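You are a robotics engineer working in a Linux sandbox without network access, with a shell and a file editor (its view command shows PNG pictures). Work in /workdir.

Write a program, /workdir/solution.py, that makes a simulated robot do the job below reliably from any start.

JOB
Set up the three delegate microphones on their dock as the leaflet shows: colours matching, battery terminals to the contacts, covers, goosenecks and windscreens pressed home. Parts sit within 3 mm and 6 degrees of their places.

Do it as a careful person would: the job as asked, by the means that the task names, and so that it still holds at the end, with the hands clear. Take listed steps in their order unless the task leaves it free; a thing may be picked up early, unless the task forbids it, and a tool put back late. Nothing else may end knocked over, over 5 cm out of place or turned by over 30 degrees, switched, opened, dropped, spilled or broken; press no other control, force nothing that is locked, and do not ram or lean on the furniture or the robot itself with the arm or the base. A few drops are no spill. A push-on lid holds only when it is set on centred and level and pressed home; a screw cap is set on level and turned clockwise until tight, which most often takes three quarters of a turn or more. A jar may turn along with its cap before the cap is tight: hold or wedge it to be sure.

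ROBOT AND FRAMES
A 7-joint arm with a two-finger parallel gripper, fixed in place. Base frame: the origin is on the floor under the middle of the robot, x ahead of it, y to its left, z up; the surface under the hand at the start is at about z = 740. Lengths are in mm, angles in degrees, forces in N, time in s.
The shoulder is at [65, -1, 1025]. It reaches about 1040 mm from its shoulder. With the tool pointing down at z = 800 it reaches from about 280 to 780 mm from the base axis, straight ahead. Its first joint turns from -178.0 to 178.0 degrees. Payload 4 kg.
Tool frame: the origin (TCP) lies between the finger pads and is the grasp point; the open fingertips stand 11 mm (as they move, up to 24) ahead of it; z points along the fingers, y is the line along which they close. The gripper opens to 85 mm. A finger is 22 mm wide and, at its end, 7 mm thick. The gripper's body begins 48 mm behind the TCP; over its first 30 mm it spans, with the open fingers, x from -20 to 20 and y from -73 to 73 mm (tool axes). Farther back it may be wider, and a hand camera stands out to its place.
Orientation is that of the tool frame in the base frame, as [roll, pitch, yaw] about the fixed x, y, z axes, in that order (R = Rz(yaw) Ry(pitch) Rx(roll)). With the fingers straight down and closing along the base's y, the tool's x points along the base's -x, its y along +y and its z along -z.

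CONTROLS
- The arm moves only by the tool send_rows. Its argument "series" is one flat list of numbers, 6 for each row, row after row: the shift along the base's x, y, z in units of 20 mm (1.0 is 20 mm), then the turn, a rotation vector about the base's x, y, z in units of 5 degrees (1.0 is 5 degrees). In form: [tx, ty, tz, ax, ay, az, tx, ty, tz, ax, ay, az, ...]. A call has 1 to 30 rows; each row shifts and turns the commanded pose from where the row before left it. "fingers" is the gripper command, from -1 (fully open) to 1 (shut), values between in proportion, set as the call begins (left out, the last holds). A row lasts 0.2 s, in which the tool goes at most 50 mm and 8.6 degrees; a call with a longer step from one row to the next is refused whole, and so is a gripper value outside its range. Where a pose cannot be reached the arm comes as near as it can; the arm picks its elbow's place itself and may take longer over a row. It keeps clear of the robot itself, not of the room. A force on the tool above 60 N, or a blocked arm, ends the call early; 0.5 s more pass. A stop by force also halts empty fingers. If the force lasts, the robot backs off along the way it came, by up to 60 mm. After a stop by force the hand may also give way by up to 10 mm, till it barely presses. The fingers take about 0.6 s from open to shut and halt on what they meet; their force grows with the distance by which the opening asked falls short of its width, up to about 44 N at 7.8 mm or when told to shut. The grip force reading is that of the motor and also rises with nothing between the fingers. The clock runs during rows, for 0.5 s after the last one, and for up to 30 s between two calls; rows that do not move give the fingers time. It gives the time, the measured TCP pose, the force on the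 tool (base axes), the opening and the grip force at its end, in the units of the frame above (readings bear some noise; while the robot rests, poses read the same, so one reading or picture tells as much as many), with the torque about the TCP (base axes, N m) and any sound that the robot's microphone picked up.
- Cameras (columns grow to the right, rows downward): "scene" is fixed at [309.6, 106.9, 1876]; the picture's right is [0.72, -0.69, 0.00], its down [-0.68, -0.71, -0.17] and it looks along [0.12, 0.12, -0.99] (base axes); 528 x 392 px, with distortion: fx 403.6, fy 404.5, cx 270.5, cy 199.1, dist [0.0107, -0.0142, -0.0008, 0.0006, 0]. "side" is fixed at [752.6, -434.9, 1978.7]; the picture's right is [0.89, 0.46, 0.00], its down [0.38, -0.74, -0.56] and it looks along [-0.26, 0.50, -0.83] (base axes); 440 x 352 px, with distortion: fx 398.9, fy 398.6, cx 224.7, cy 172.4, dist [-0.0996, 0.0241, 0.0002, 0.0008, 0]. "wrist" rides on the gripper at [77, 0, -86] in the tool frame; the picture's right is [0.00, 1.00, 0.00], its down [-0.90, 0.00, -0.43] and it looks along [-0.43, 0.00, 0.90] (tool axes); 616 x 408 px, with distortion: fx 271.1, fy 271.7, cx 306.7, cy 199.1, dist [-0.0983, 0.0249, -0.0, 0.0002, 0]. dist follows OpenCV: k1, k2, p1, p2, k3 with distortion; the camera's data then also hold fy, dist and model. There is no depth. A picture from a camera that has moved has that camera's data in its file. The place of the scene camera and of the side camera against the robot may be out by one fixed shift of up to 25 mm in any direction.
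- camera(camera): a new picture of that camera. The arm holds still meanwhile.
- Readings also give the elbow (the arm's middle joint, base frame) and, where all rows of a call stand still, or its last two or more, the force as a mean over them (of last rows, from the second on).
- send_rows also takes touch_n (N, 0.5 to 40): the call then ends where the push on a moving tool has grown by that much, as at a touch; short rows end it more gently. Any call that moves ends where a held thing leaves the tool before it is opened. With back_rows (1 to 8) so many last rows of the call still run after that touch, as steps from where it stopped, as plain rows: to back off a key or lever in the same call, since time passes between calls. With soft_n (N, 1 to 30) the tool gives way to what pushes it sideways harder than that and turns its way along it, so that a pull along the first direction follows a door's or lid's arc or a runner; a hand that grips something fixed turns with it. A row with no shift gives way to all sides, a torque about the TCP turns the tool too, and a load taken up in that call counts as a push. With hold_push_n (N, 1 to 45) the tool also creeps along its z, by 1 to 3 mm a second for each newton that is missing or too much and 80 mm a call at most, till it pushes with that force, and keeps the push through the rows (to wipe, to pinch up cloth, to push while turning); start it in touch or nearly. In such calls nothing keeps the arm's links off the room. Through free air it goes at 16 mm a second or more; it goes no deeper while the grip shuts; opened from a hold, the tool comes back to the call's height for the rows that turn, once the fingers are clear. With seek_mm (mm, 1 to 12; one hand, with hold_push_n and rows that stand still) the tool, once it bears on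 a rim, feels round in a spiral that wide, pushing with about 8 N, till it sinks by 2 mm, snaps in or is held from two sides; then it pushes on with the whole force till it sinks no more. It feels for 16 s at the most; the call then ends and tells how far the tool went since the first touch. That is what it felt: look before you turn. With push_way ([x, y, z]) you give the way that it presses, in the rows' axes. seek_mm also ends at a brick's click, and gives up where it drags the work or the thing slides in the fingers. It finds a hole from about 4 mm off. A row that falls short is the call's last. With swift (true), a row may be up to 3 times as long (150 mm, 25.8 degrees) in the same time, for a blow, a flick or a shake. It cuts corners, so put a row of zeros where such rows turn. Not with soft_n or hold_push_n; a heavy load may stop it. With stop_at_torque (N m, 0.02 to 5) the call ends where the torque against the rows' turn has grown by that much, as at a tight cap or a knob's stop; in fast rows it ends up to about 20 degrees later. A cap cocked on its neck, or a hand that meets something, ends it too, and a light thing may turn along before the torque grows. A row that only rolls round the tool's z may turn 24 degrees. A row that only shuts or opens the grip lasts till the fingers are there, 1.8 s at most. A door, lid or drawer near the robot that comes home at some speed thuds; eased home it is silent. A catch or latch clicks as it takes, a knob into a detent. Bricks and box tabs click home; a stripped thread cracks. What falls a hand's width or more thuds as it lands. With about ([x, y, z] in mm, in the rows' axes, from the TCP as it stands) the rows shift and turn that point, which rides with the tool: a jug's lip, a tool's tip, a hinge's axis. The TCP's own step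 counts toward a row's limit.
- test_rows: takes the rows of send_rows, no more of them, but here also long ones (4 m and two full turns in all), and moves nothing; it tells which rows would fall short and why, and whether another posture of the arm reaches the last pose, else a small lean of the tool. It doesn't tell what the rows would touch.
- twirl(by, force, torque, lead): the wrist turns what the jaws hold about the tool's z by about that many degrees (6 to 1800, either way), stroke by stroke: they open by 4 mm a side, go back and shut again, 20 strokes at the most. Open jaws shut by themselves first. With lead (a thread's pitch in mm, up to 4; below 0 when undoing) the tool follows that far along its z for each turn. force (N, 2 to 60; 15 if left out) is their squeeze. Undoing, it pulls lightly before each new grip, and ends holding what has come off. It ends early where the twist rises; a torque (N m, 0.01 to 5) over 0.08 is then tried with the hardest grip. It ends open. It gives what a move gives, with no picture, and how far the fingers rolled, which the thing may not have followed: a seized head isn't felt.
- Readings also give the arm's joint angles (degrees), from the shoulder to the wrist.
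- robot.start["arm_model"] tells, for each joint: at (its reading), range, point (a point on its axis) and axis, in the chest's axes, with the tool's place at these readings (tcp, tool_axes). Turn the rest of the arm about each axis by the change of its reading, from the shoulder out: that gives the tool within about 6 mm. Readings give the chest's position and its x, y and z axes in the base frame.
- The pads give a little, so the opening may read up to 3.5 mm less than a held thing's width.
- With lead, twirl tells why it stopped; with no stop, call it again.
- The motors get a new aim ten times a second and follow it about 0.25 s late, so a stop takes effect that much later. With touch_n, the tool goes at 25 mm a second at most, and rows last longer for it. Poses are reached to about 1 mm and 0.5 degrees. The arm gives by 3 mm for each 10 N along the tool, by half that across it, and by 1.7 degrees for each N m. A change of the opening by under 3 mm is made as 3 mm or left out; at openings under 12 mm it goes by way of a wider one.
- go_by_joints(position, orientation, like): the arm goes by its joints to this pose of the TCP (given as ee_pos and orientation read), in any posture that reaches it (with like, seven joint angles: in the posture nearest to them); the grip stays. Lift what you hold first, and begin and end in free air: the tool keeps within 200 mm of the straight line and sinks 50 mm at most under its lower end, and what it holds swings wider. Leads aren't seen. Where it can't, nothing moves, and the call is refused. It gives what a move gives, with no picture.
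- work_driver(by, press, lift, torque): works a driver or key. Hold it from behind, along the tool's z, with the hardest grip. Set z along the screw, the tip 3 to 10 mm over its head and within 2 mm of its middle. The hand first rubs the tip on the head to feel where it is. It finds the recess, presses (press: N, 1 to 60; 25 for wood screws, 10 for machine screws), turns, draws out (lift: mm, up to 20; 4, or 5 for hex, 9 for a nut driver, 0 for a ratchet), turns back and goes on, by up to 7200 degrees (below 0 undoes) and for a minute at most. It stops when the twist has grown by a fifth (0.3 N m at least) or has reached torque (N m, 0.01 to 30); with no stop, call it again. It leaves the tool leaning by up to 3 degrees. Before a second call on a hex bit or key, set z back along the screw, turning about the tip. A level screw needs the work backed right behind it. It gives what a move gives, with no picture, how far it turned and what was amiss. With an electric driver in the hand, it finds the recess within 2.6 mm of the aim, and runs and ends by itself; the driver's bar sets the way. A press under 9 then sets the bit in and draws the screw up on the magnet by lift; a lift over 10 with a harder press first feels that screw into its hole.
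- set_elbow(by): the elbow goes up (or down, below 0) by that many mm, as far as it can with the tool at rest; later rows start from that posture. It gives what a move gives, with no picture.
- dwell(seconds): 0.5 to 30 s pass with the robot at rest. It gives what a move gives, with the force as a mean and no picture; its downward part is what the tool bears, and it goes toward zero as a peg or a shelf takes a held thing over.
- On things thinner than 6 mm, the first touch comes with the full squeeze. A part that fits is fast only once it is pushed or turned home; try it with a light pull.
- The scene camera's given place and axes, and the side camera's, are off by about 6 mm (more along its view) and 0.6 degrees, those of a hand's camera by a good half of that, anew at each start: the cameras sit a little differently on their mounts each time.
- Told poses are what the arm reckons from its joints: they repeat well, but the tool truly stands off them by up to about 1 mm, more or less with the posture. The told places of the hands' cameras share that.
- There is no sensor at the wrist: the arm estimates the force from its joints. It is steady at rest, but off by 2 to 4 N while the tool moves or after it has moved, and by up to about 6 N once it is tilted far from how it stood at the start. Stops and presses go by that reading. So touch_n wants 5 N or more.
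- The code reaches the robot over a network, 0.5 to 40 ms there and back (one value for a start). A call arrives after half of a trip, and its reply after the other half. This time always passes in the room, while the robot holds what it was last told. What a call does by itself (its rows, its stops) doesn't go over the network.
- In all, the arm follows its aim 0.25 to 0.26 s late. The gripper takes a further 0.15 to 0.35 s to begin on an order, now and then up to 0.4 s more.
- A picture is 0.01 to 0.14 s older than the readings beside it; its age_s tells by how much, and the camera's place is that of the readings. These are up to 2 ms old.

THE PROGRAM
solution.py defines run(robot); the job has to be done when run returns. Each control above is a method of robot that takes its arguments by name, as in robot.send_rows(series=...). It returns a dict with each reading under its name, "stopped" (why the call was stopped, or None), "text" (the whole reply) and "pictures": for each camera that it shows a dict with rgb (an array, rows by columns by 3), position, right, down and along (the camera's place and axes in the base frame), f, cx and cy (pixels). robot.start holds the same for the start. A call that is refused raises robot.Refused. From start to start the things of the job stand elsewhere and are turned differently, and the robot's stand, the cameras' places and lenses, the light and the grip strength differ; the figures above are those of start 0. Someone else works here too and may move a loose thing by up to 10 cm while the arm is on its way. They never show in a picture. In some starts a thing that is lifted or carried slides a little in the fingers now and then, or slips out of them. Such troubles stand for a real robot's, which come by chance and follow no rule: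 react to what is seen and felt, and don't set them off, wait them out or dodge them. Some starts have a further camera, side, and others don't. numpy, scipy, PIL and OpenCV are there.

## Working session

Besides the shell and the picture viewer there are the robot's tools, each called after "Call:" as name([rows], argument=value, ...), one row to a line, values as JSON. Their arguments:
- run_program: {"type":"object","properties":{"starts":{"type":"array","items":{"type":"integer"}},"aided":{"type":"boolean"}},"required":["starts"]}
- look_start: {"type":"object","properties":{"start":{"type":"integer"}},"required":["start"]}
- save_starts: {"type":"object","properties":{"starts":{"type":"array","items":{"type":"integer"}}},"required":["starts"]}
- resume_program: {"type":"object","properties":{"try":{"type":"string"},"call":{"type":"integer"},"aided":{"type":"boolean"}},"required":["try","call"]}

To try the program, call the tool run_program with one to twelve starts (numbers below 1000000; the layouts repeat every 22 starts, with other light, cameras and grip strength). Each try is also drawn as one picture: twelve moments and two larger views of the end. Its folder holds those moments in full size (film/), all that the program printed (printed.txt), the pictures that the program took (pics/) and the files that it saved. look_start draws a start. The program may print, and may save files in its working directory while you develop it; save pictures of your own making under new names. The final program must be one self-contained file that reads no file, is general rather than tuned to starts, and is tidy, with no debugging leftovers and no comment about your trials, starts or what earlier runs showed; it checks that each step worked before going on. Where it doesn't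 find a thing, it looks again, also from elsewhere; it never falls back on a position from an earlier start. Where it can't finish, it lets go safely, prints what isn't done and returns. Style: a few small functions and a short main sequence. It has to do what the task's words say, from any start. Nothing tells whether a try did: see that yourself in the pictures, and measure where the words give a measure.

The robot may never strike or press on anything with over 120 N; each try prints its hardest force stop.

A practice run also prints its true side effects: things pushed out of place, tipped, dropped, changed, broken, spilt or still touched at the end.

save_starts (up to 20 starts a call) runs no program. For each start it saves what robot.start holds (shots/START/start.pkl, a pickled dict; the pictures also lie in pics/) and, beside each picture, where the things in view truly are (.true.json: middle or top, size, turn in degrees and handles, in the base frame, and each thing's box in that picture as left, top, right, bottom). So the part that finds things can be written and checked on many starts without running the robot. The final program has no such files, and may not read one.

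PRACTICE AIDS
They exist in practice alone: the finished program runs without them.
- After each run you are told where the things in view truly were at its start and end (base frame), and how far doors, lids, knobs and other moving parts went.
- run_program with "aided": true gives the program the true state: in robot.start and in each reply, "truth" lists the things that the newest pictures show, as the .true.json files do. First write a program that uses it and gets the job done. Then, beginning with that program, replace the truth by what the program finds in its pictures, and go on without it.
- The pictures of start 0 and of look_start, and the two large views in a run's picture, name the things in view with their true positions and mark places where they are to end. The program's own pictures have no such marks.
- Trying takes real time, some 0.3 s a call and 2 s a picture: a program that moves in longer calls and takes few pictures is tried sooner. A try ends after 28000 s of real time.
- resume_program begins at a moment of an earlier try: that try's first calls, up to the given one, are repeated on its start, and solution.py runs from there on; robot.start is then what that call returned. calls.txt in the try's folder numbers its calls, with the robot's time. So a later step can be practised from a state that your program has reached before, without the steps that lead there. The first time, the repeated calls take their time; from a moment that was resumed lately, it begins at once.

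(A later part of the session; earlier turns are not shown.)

```bash
cd /workdir; cat src/f_grasp.py src/g_arm.py
```

```text
# ---------------------------------------------------------------- grasps

# A pinch closes along an axis of the part, about `centre`. The fingertips go below that by the first of
# `depths` that there is room for. A `final` pinch leaves the part free to go into its seat.
Pinch = namedtuple('Pinch', 'axis width centre depths final')
# A part sits at `seat` on its host, `sink` below the rim, and is past the rim once it is within `entered` of there.
# `spins` are the turns about z that look the same. `rests` are the (roll, pitch) at which it may be put down:
# the usual one, then those that serve to turn it over.
Fitting = namedtuple('Fitting', 'host seat sink entered snaps spins rests pinches')
ROUND = range(0, 360, 20)
FITTINGS = {
    'unit': Fitting('dock', frame(0, 4.5, 13.5), 9.5, 4, False, [0], [(0, 0), (90, 0), (-90, 0), (0, 45), (0, -45)], [
        Pinch(0, 58, (0, 2, 18), (4, -3), True), Pinch(2, 35.7, (0, 2, 18), (0, -10), False),
        Pinch(0, 58, (0, 30, 18), (4, -3), False), Pinch(0, 58, (0, -30, 18), (4, -3), False)]),
    'battery': Fitting('unit', frame(0, 2, 14.2), 21.5, 17, False, [0], [(0, 0), (0, 90), (0, -90)], [
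        Pinch(0, 26.4, (0, -1, 8.8), (1.5,), True), Pinch(1, 48, (0, 0, 8.8), (5, 0), False),
        *(Pinch(axis, width, (0, y, 8.8), (4, -2), False)
          for axis, width in ((0, 26.4), (2, 17.6)) for y in (-16, -2, 12))]),
    'cover': Fitting('unit', frame(0, 2, 32), 4, 6, True, [0, 180], [(0, 0), (0, 55), (0, -55), (55, 0), (-55, 0)], [
        Pinch(0, 8, (0, 0, 9), (3.8,), True), Pinch(0, 50, (0, 0, 1.8), (8, 3), False),
        Pinch(1, 61, (0, 0, 1.8), (8, 3), False), Pinch(2, 3.5, (19, 0, 1.8), (6,), False),
        Pinch(2, 3.5, (-19, 0, 1.8), (6,), False), Pinch(2, 3.5, (0, 25, 1.8), (5,), False),
        Pinch(2, 3.5, (0, -25, 1.8), (5,), False)]),
    'gooseneck': Fitting('unit', frame(0, 52, 21), 16, 12, True, ROUND, [(0, 90)], [
        Pinch(1, 9.7, (0, 0, 153), (10.5, 4, 1.5), True), Pinch(1, 17.6, (0, 0, 36), (6, 2), True),
        *(Pinch(1, 7.8, (0, 0, z), (6, 3, 1.5), True) for z in (72, 91, 110)),
        Pinch(1, 12, (0, 0, 10), (6, 3), False)]),
    'windscreen': Fitting('gooseneck', frame(z=141), 24, 19, True, ROUND, [(0, 90), (0, 0)], [
        Pinch(1, 26, (0, 0, 18.5), (10.5, 5), True), Pinch(2, 37, (0, 0, 18.5), (9, 4), False)]),
    'plate': Fitting('unit', frame(0, -60.2, 22.2), 13.5, 10, False, [0, 180], [(90, 0), (-90, 0)], [
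        Pinch(1, 3, (0, 0, 32), (12, 2), True), Pinch(0, 48, (0, 0, 32), (6, 2), True),
        Pinch(0, 48, (0, 0, 14), (6, 2), False), Pinch(2, 44.2, (0, 0, 22), (6, 2), False),
        Pinch(1, 3, (0, 0, 10), (10, 2), False)]),
}
TILTS = (0, 10, -10, 20, -20, 32, -32, 45, -45, 57, -57, 68, -68)
Grasp = namedtuple('Grasp', 'cost pinch opening tool in_hand')
Move = namedtuple('Move', 'cost grasp target host')
NO_MOVE = Move(np.inf, None, None, None)


def seats(part):
    """The poses at which a part is home. A plate that comes out of the rack keeps facing forward."""
    fitting = FITTINGS[part.kind]
    bay = frame(x=BAYS[part.colour] if part.kind == 'unit' else 0)
    spins = [0] if part.kind == 'plate' and part.origin is None else fitting.spins
    return [part.host.pose @ bay @ fitting.seat @ frame(yaw=spin) for spin in spins]


def seat_under(part):
    """The seat that the part has entered, if any."""
    for seat in seats(part):
        step = step_between(seat, part.pose)
        aligned = norm(step[:2]) < 3 and norm(step[3:5]) < 15 and abs(step[5]) < 11
        if aligned and abs(step[2]) < FITTINGS[part.kind].entered:
            return seat
    return None


def resting(thing, attitude=np.eye(4)):
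    """The pose of a thing that lies on the table in some attitude, with its centre over the origin."""
    x, y, _ = apply(attitude, thing.shape.centre)
    return frame(-x, -y, TABLE - apply(attitude, thing.shape.corners)[:, 2].min()) @ attitude


def rests(part):
    return [resting(part, frame(roll=roll, pitch=pitch)) for roll, pitch in FITTINGS[part.kind].rests]


def attitudes(part):
    """Leans that, with every heading, cover all the ways in which a part may lie."""
    if FITTINGS[part.kind].spins is ROUND:
        return [frame(pitch=pitch) for pitch in np.arange(0, 181, 7.5 if part.kind == 'gooseneck' else 15)]
    return [frame(roll=roll, pitch=pitch) for pitch in range(-90, 91, 30)
            for roll in (range(0, 360, 30) if abs(pitch) < 90 else [0])]


def spun(part, pose, rolls):
    """The poses that a round part may be said to have; when it lies, its y axis is off level by the rolls."""
    if FITTINGS[part.kind].spins is not ROUND:
        return [pose]
    if abs(pose[2, 2]) > 0.9:
        return [pose @ frame(yaw=spin) for spin in ROUND[:len(ROUND) // 2]]
    return [pose @ frame(yaw=heading(-pose[2, :2]) + roll) for roll in rolls]


def squared(in_hand, pinch):
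    """The pose in the hand once the closing pads have lined the part up and centred it."""
    axis = in_hand[:3, pinch.axis] * np.sign(in_hand[1, pinch.axis])
    centre = apply(in_hand, pinch.centre)
    turn = np.degrees(np.cross(axis, [0, 1, 0]))
    return stepped(frame(*centre), [0, -centre[1], 0, *turn]) @ frame(*-centre) @ in_hand


def approach(tool):
    """Where the hand waits and looks before it goes down to a grasp."""
    return within_reach(raised(tool @ frame(z=-20), 45))


def tilted(upright, pinch, tilt, depth, room):
    """A tool pose tilted about the line of the pinch, and how far the fingertips then reach past its centre.

    Where there is little room below, the part is taken with the lowest corner of the pads.
    """
    sine, cosine = abs(np.sin(np.radians(tilt))), np.cos(np.radians(tilt))
    edge = 11 if depth < room or room > 22 * sine else room / (2 * sine)
    ahead = (min(depth, room) - edge * sine) / cosine
    tool = upright @ frame(pitch=tilt) @ frame(x=np.sign(tilt) * (11 - edge), z=ahead - finger_reach(pinch.width))
    return tool, ahead


def beneath(part, pose, things):
    """The things that are no higher than the underside of a part."""
    floor = apply(pose, part.shape.corners)[:, 2].min()
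    return [thing for thing in things if apply(thing.pose, thing.shape.corners)[:, 2].max() < floor + 3]


def fitted(part, pose, pinch, tool, things):
    """The opening with which the hand can come down to a grasp and its cost, or None if there is no room."""
    x, y, z = apply(inv(tool) @ pose, part.shape.edges[:, 0]).T
    if np.any((np.abs(x) < 11) & (z < finger_reach(pinch.width)) & (np.abs(y) > pinch.width / 2 + 1)):
        return None  # the pads would meet a wider piece first
    below, shut = beneath(part, pose, things), hand_balls(pinch.width)
    if (clearance([tool], shut, below) < -1.5 or clearance([tool], shut[shut[:, 2] < -30], below) < 3
            or clearance([part.pose @ inv(pose) @ tool], shut[shut[:, 2] < -30], [part], -np.inf) < 2):
        return None
    for play, room in ((20, 1.5), (10, 1.5), (6, 0)):
        opening = min(85, pinch.width + play)
        gap = clearance(line_of(approach(tool), tool, 8), hand_balls(opening), besides(things, *below), -np.inf)
        if gap > room and clearance([tool], hand_balls(opening), below) > -1.5:
            return opening, max(0, 12 - gap) / 6 + 20 / play - 1 + 6 * (room == 0)
    return None


def grasps(part, pose, pinch, things, rolls=(0,)):
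    """The ways to pinch the part at a pose that are within reach and leave room for the fingers."""
    floor = apply(pose, part.shape.corners)[:, 2].min()
    for own, flip, tilt in itertools.product(spun(part, pose, rolls), (1, -1), TILTS):
        across, centre = flip * own[:3, pinch.axis], apply(own, pinch.centre)
        if abs(across[2]) > 0.75:
            continue
        lever = norm((centre - apply(own, part.shape.centre))[:2])
        upright = frame(*centre, roll=180 - np.degrees(np.arcsin(across[2])), yaw=heading(across) + 90)
        for depth in pinch.depths:
            tool, ahead = tilted(upright, pinch, tilt, depth, centre[2] - floor - 0.5)
            cost = (max(strain(tool), strain(raised(tool, 25))) + abs(tilt) / 20 + 4 * abs(across[2])
                    + max(0, -ahead) / 2 + (pinch.depths[0] - depth) / 4 + lever / 40
                    + 5 * sum(norm(step_between(tool, failed)) < 25 for failed in part.failed_grasps))
            if cost < np.inf and ahead > -9 and (room := fitted(part, own, pinch, tool, things)):
                yield Grasp(cost + room[1], pinch, room[0], tool, squared(inv(tool) @ own, pinch))
                break


def hides_seat(part, tool, seat):
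    """Whether a seat can't be seen from the hand that is about to bring the part there."""
    if part.kind == 'windscreen':
        return tool[2, 0] > 0  # from above, the windscreen covers the microphone
    x, _, z = apply(inv(raised(tool, 6)), seat[:3, 3]) - EYE
    return part.kind == 'gooseneck' and not -6 < heading([z, -x]) < 45


def moves(part, choices, targets, things, host=None):
    """The grasps among the choices that also serve to put the part down at a target, roughly the best first."""
    sink, options, ready = FITTINGS[part.kind].sink if host else 0, [], []
    for grasp, target in itertools.product(choices, targets):
        tool = target @ inv(grasp.in_hand)
        lean = angle(tool[:3, 2], [0, 0, -1])
        if lean > 105 or (host and lean > 35 and part.kind in ('unit', 'battery', 'cover')):
            continue
        cost = grasp.cost + max(strain(tool), strain(raised(tool, sink + 20))) + lean / 30
        if cost < np.inf:
            options.append(Move(cost + 4 * bool(host and hides_seat(part, tool, target)), grasp, target, host))
    for move in sorted(options, key=lambda move: move.cost):
        while ready and ready[0].cost <= move.cost:
            yield ready.pop(0)
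        tool, balls = move.target @ inv(move.grasp.in_hand), hand_balls(move.grasp.pinch.width + 8)
        if clearance([tool], balls, []) < -1.5 or clearance([tool], balls[balls[:, 2] < -30], []) < 3:
            continue
        gap = min(clearance(line_of(raised(tool, sink + 50), tool), balls, besides(things, host), -np.inf),
                  clearance([raised(tool, sink + 6)], balls, [host] if host else [], -np.inf) + 6)
        if gap > 2:
            ready = sorted(ready + [move._replace(cost=move.cost + max(0, 15 - gap) / 5)], key=lambda move: move.cost)
    yield from ready


def free_spots(part, things):
    """A few handy places with room for the part, within the area in which things were found lying."""
    area = ConvexHull([thing.found_at[:2] for thing in things]).equations
    ball, others, rated = np.array([[0, 0, TABLE + 10, norm(part.shape.half)]]), besides(things, part), []
    for spot in np.mgrid[-200:800:25, -800:800:25].reshape(2, -1).T:
        inside = -np.max(area[:, :2] @ spot + area[:, 2])
        if inside > 0 and (room := clearance([frame(*spot)], ball, others, -np.inf)) > -0.3 * ball[0, 3]:
            awkward = abs(norm(spot - SHOULDER[:2]) - 480) / 6
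            rated.append((room - awkward - max(0, ball[0, 3] + 20 - inside), spot))
    spots = []
    for _, spot in best_first(rated):
        if all(norm(spot - other) > 100 for other in spots):
            spots.append(spot)
    return spots[:4]


def stages(part, things):
    """Poses at which the part could be put down on the table; one that has fallen over may also stay so."""
    fallen = part.pose[2, 2] < 0.5 and FITTINGS[part.kind].spins is not ROUND
    poses = [frame(*spot, yaw=yaw) @ rest for spot in free_spots(part, things)
             for rest in rests(part) + [resting(part, part.pose)] * int(fallen) for yaw in range(0, 360, 30)]
    balls = part_balls(part, np.eye(4))
    return [pose for pose in poses if clearance([pose], balls, besides(things, part), -np.inf) > 12]


def plan(part, things):
    """How to get the part to its seat or, if that is too awkward, to a place from which it is easier."""
    others, pinches, rack = besides(things, part), FITTINGS[part.kind].pinches, things[2]

    def direct(pose):
        choices = [grasp for pinch in pinches if pinch.final for grasp in grasps(part, pose, pinch, others)]
        home = next(moves(part, choices, seats(part), others, part.host), NO_MOVE)
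        if part.kind == 'plate' and home.cost > 6 and abs(pose[2, 2]) < 0.9:  # the rack serves to stand it up
            slots = [rack.pose @ part.slot @ frame(yaw=spin) for spin in (0, 180)]
            return min(home, next(moves(part, choices, slots, others, rack), NO_MOVE), key=lambda move: move.cost)
        return home

    best, seen = direct(part.pose), set()
    if best.cost > 8:
        choices = [grasp for pinch in pinches for grasp in grasps(part, part.pose, pinch, others, range(-45, 46, 15))]
        for move in moves(part, sorted(choices, key=lambda grasp: grasp.cost)[:60], stages(part, things), others):
            if move.cost + 6 > best.cost:
                break
            if id(move.target) not in seen:
                seen.add(id(move.target))
                onward = min(direct(move.target).cost, 20 + angle(move.target[:3, 2], [0, 0, 1]) / 9)
                best = min(best, move._replace(cost=move.cost + onward + 2), key=lambda option: option.cost)
    return best


def touches(point, things):
    """Poses at which the shut fingers bear on a point from above, each with a rating, the best first."""
    rated = []
    for yaw, tilt in itertools.product(range(0, 360, 15), (0, 25, -25)):
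        tool = frame(*point, roll=180, yaw=yaw) @ frame(pitch=tilt) @ frame(x=11 * np.sign(tilt), z=-finger_reach(0))
        cost = strain(raised(tool, 35)) + strain(tool) + abs(tilt) / 4
        rated.append((clearance([tool], hand_balls(0), things) / 5 - cost, tool))
    return best_first(rated)


def plan_drag(part, things):
    """Where to bear on a part that the fingers can't get round, and the shift that drags it into the open."""
    others, body, fingers = besides(things, part), part_balls(part, np.eye(4)), hand_balls(0)
    walls = besides(others, *beneath(part, part.pose, others))
    tight = min(0, clearance([part.pose], body, walls, -np.inf)) - 3
    x, y, _ = apply(part.pose, part.shape.mark) if part.kind == 'gooseneck' else part.centre
    tools = touches([x, y, apply(part.pose, part.shape.corners)[:, 2].max()], others)
    for length in (20, 45, 90, 160):
        shifts = [frame(*apply(frame(yaw=way), [length, 0, 0])) for way in np.arange(0, 360, 7.5)]
        rated = [(clearance([shift @ part.pose], body, walls, -np.inf), shift) for shift in shifts
                 if clearance(line_of(part.pose, shift @ part.pose, 8), body, walls, -np.inf) > tight]
        for _, shift in best_first(rated)[:10]:
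            clear = (tool for rating, tool in tools if rating - strain(shift @ tool) > -np.inf
                     and clearance([raised(tool, 30), tool] + line_of(tool, shift @ tool), fingers, walls) > 1)
            if (tool := next(clear, None)) is not None and any(
                    any(grasps(part, shift @ part.pose, pinch, others)) for pinch in FITTINGS[part.kind].pinches):
                return tool, shift
    raise Trouble('there is no way to take it')


# ---------------------------------------------------------------- the arm

class Arm:
    """Moves along poses, grips, listens and looks. `held` is the part in the fingers, at the pose `in_hand`."""

    def __init__(self, robot):
        self.robot, self.state = robot, robot.start
        self.held, self.in_hand, self.snapped = None, None, False

    @property
    def pose(self):
        return frame(*self.state['ee_pos'], *self.state['orientation'])

    @property
    def opening(self):
        return self.state['gripper_width']

    @property
    def balls(self):
        """The hand with its load."""
        balls = hand_balls(self.opening)
        return np.r_[balls, part_balls(self.held, self.in_hand)] if self.held else balls

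    @property
    def edge_on(self):
        """Whether the load is a flat part held by its faces, which the camera hardly sees."""
        return self.held is not None and self.opening < 5

    def is_at(self, tool):
        return norm(step_between(self.pose, tool)) < 3

    def hold(self, part, in_hand):
        self.held, self.in_hand, part.pose = part, in_hand, self.pose @ in_hand

    def send(self, steps, **options):
        """Run rows of shifts and turns; False if they were stopped."""
        series = np.array(steps) / [20, 20, 20, 5, 5, 5]
        self.state = self.robot.send_rows(series=series.ravel().tolist(), **options)
        self.snapped |= 'snap' in str(self.state.get('heard'))
        if self.held:
            self.hold(self.held, self.in_hand)
            if self.opening < 1:
                self.held = None
            if not self.held or 'left the tool' in str(self.state['stopped']):
                raise Trouble('it slipped in the fingers')
        return not self.state['stopped']

    def follow(self, poses, stride=36, **options):
        """Move through the poses, in rows of a given length; False if something stopped the move."""
        steps = []
        for start, end in zip([self.pose] + poses, poses):
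            step = step_between(start, end)
            count = int(max(norm(step[:3]) / stride, norm(step[3:]) / 7.5)) + 1
            steps += [step / count] * count
        return all(self.send(steps[first:first + 30], **options) for first in range(0, len(steps), 30))

    def rise(self, height):
        self.follow([within_reach(raised(self.pose, height))], stride=15)

    def mind_posture(self):
        """Keep the elbow up; if the shoulder faces away from the hand, turn it round high over the table."""
        if abs(self.state['joint angles'][2]) > 35:
            self.state = self.robot.set_elbow(by=200)
        azimuth = float(posture(self.pose)[0])
        if abs(self.state['joint angles'][0] - azimuth) > 80:
            self.rise(max(0, 1180 - self.pose[2, 3]))
            azimuth = min(max(azimuth, -60), 60)
            place = apply(frame(*SHOULDER[:2], yaw=azimuth), [460, 0, 1180])
            self.state = self.robot.go_by_joints(position=place.tolist(), orientation=[180, 0, azimuth],
                                                 like=[azimuth, 22, 0, 60, 0, 95, 0])

    def travel(self, goal, things):
        """Go to a pose by a way that keeps the hand and its load clear of the things."""
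        for _ in range(3):
            way = route(self.pose, goal, -self.state['joint angles'][6], self.balls, besides(things, self.held))
            if not self.follow(way) or norm(self.state['force']) > (22 if self.is_at(goal) else 11):
                raise Trouble('the hand met something on its way')
            self.mind_posture()
            if self.is_at(goal):
                return
        raise OutOfReach('a place is out of reach')

    def bring(self, pose):
        """Lower the held part to a pose, and again till it is there, for the joints stick a little."""
        tool = pose @ inv(self.in_hand)
        for _ in range(5):
            miss = step_between(self.held.pose, pose)
            if norm(miss[:2]) < 0.35 and abs(miss[2]) < 1.5 and norm(miss[3:]) < 0.7:
                return
            if norm(miss[3:]) < 0.7:
                tool = frame(*miss[:3]) @ self.pose
            self.follow([raised(tool, 6), raised(tool, 6), tool], stride=8)

    def feel_down(self, depth):
        """Go down gently; True if that ended in a touch."""
        return not self.follow([raised(self.pose, -depth)], stride=1.5 if depth < 40 else 4, touch_n=8)

    def seek(self):
        """Feel round on a rim for the opening; gives how far the hand sank."""
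        height = self.pose[2, 3]
        self.send([np.zeros(6)] * 2, hold_push_n=9, seek_mm=5, push_way=[0, 0, -1])
        return height - self.pose[2, 3]

    def press(self):
        """Push down harder and harder till a snap is heard, then ease off."""
        aim = self.pose[2, 3]
        for _ in range(24):
            if self.snapped or self.state['force'][2] > 49:
                break
            aim -= 1.8
            if not self.send([[0, 0, -0.9, 0, 0, 0]] * 2):
                aim = self.pose[2, 3]
                break
        self.send([[0, 0, max(0, self.pose[2, 3] - aim - 1) / 4, 0, 0, 0]] * 4)
        return self.snapped

    def grip(self, opening):
        self.send([np.zeros(6)], fingers=float(np.clip(1 - 2 * opening / 85, -1, 1)))

    def grip_lightly(self, opening):
        """Close on foam; the fingers stop a little off at times, and then they try again."""
        for _ in range(4):
            self.grip(opening)
            if abs(self.opening - opening) < 0.7:
                return
            self.grip(opening + 8)
        self.grip(opening)

    def release(self, play):
        """Open the fingers a little and draw them back."""
        self.held = None
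        self.grip(self.opening + play)
        back = within_reach(self.pose @ frame(z=-25))
        self.follow([back, within_reach(raised(back, 40))], stride=15)

    def look(self):
        return View(self.robot.camera(camera='wrist')['pictures']['wrist'], self.pose, self.opening)
```

```bash
cd /workdir; cat src/h_survey.py; python -m pyflakes solution.py 2>&1 | head
```

```text
# ---------------------------------------------------------------- looking about

FAIR_LIKENESS = {'leaflet': 0.15, 'windscreen': 0.5}
# Places on its host where a part may come to lie, and where its colour does not give it away.
PERCHES = dict.fromkeys(('cover', 'plate'), [(0, y, 42) for y in (-55, -20, 15, 50)]) | {'windscreen': [(0, 0, 175)]}


def look_from(arm, tool, things):
    """A picture from a pose, or from as near to it as the arm gets."""
    with suppress(OutOfReach):
        arm.travel(tool, things)
    view = arm.look()
    if arm.held:
        view.hand += [planes @ inv(arm.in_hand) for planes in arm.held.shape.solids]
    return view


def sweep(arm, things, azimuths, side):
    """Pictures of the table from high up, with the camera to one side of the hand."""
    if heading(arm.pose[:3, 3] - SHOULDER) > np.mean(azimuths):
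        azimuths = azimuths[::-1]
    outlook = frame(460, 0, 1130, roll=180, yaw=90 * side) @ frame(pitch=15)
    return [look_from(arm, frame(*SHOULDER[:2], yaw=azimuth) @ outlook, things) for azimuth in azimuths]


def look_at(arm, point, things, distance, sides=((110, 0), (0, 20), (-110, 0))):
    """Pictures of a point from several sides, each given by the twist and the tilt of the hand."""
    views = []
    for twist, tilt in sorted(sides, reverse=bool(arm.state['joint angles'][6] > 0)):
        facing = frame(*point, roll=180, yaw=heading(point - SHOULDER) + twist) @ frame(pitch=tilt)
        for away in range(distance, 600, 30):
            tool = within_reach(facing @ frame(*-(EYE + away * SIGHT)))
            if clearance([tool], arm.balls, besides(things, arm.held)) > 35:
                break
        views.append(look_from(arm, tool, things))
    return views


def spot(thing, views, things):
    """Find a thing that lies on the table in its usual way; True if it shows clearly."""
    rest = rests(thing)[0] if thing.host else resting(thing)
    others = besides(things, thing)
    rated = [(likeness(thing.shape, views, found.pose, others) * (0.6 + 0.4 * found.support), found.pose)
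             for found in search(thing, views, others, rest) if found.score]
    for score, pose in best_first(rated)[:1]:
        if score > FAIR_LIKENESS.get(thing.kind, 0.25):
            thing.pose = pose
    return thing.pose is not None


def survey(arm, things):
    """Find everything, with more pictures if need be, and calibrate the camera on the dock."""
    dock, rack = things[0], things[2]
    racked = [thing for thing in things if thing.kind in RACK_SEATS]
    arm.grip(85)
    arm.rise(max(0, 1130 - arm.pose[2, 3]))
    arm.mind_posture()
    side, views = np.sign(arm.state['joint angles'][6] or 1), []
    for azimuths in (np.linspace(-55, 85, 6), np.linspace(-90, WIDEST, 8), np.linspace(-75, 95, 7)):
        views += sweep(arm, things, azimuths, side)
        side = -side
        if dock.pose is None and spot(dock, views, things):
            close = look_at(arm, dock.centre + [0, 0, 60], things, 280)
            views += close
            if calibrate(dock, close) < 0.6:
                View.mount, dock.pose = np.eye(4), None
        if dock.pose is not None:
            for thing in things:
                if thing.pose is None and thing is rack:
                    spot_rack(rack, racked, views, besides(things))
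                elif thing.pose is None and thing not in racked:
                    spot(thing, views, things)
        if len(besides(things)) == len(things):
            for thing in things:
                thing.found_at = thing.centre
            return
    raise Trouble('not found: ' + ', '.join(str(thing) for thing in things if thing.pose is None))


def settle(part, pose, views, things):
    """Take it that a part is at a pose."""
    part.pose, part.lost = pose, False
    if part.kind == 'battery':
        part.pose = right_side_up(part, views, around(part, things))


def recognise(part, views, things):
    """Refine the pose of a part from close by; False if it isn't there any more."""
    guesses = [part.pose]
    if part.kind == 'windscreen' and abs(part.pose[2, 2]) < 0.5:
        guesses.append(frame(*part.centre, yaw=180) @ frame(*-part.centre) @ part.pose)
    found = best_first(match(part.shape, views, guess, FLAT, around(part, things), 7) for guess in guesses)[0]
    if found.support > 0.55:
        settle(part, found.pose, views, things)
    return found.support > 0.55


def convincing(found):
    return found.score > 0.45 and found.support > 0.55


def track(stand, views, things):
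    """Find the dock or the rack again, for it may have been moved, and with it the parts that sit in it."""
    group = [stand] + [part for part in things
                       if (part.done if stand.kind == 'dock' else part.slot is not None and part.origin is None)]
    whole, others = copy.copy(stand), [thing for thing in besides(things, *group) if not thing.lost]
    whole.shape = Shape([(apply(inv(stand.pose) @ thing.pose, points), paint)
                         for thing in group for points, paint in thing.pieces])
    found = [match(whole.shape, views, stand.pose, FLAT, others)] + search(whole, views, others, resting(whole))
    best = best_first(f for f in found if norm(step_between(stand.pose, f.pose)) < 160)[0]
    if best.score > 0.3:
        shift = best.pose @ inv(stand.pose)
        for thing in group:
            thing.pose = shift @ thing.pose


def candidates(part, views, things):
    """All matches of a part that may lie anywhere and anyhow, the best first."""
    others, fitting, seat = around(part, things), FITTINGS[part.kind], seats(part)[0]
    found = [flat._replace(score=1.1 * flat.score) for flat in search(part, views, others, rests(part)[0])]
    found += [match(part.shape, views, guess, FREE, others)
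              for guess in (part.pose, part.origin, seat, raised(seat, fitting.sink / 2)) if guess is not None]
    for place in sightings(part, views, others):
        found += hunt(part.shape, views, others, place, attitudes(part))
        if max(f.score for f in found) > 0.9:
            break
    if part.kind in PERCHES and not any(map(convincing, found)):
        for place in apply(part.host.pose, PERCHES[part.kind]):
            found += hunt(part.perched, views, others, place, attitudes(part))
    best = best_first(found)[0]
    if fitting.spins is not ROUND and 0.3 < best.score < 1:
        found += look_alikes(part, views, others, best.pose)
    return best_first(found)


def relocate(arm, part, things):
    """Look for a part where it was last, then wherever it seems to show, then all over the table."""
    leads, visited, sides = [np.r_[part.centre[:2], TABLE + 30]], [], [1, -1]
    if part.kind == 'windscreen' and norm(part.pose[:3, 3] - seats(part)[0][:3, 3]) < 50:
        leads.insert(0, part.centre)
    while len(visited) < 8 and (leads or sides):
        lead = leads.pop(0) if leads else None
        if lead is None:
            views = sweep(arm, things, np.linspace(-70, 100, 8), sides.pop())
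        else:
            visited.append(lead)
            views = look_at(arm, lead, things, 230 + int(1.5 * norm(part.shape.half)))
            for stand in (things[0], things[2]):
                if norm((stand.centre - lead)[:2]) < 150:
                    track(stand, views, things)
        found = [f for f in candidates(part, views, things) if f.score > 0.25 and is_workable(f.pose[:3, 3])]
        places = [apply(f.pose, part.shape.centre) for f in found]
        if found and convincing(found[0]) and lead is not None and norm((places[0] - lead) * [1, 1, 0.6]) < 100:
            settle(part, found[0].pose, views, things)
            check_neighbours(part, views, things)
            return True
        leads = [place for place in places if all(norm(place - old) > 60 for old in visited + leads)][:1] + leads
    return False


def check_neighbours(part, views, things):
    """Find again the loose parts near a part, for they may have been pushed."""
    for other in besides(things, part):
        near = norm(other.centre - part.centre) < 130
        if near and other.host and not other.done and not recognise(other, views, things):
            found = candidates(other, views, things)[0]
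            if convincing(found):
                settle(other, found.pose, views, things)
python3.13: No module named pyflakes
```

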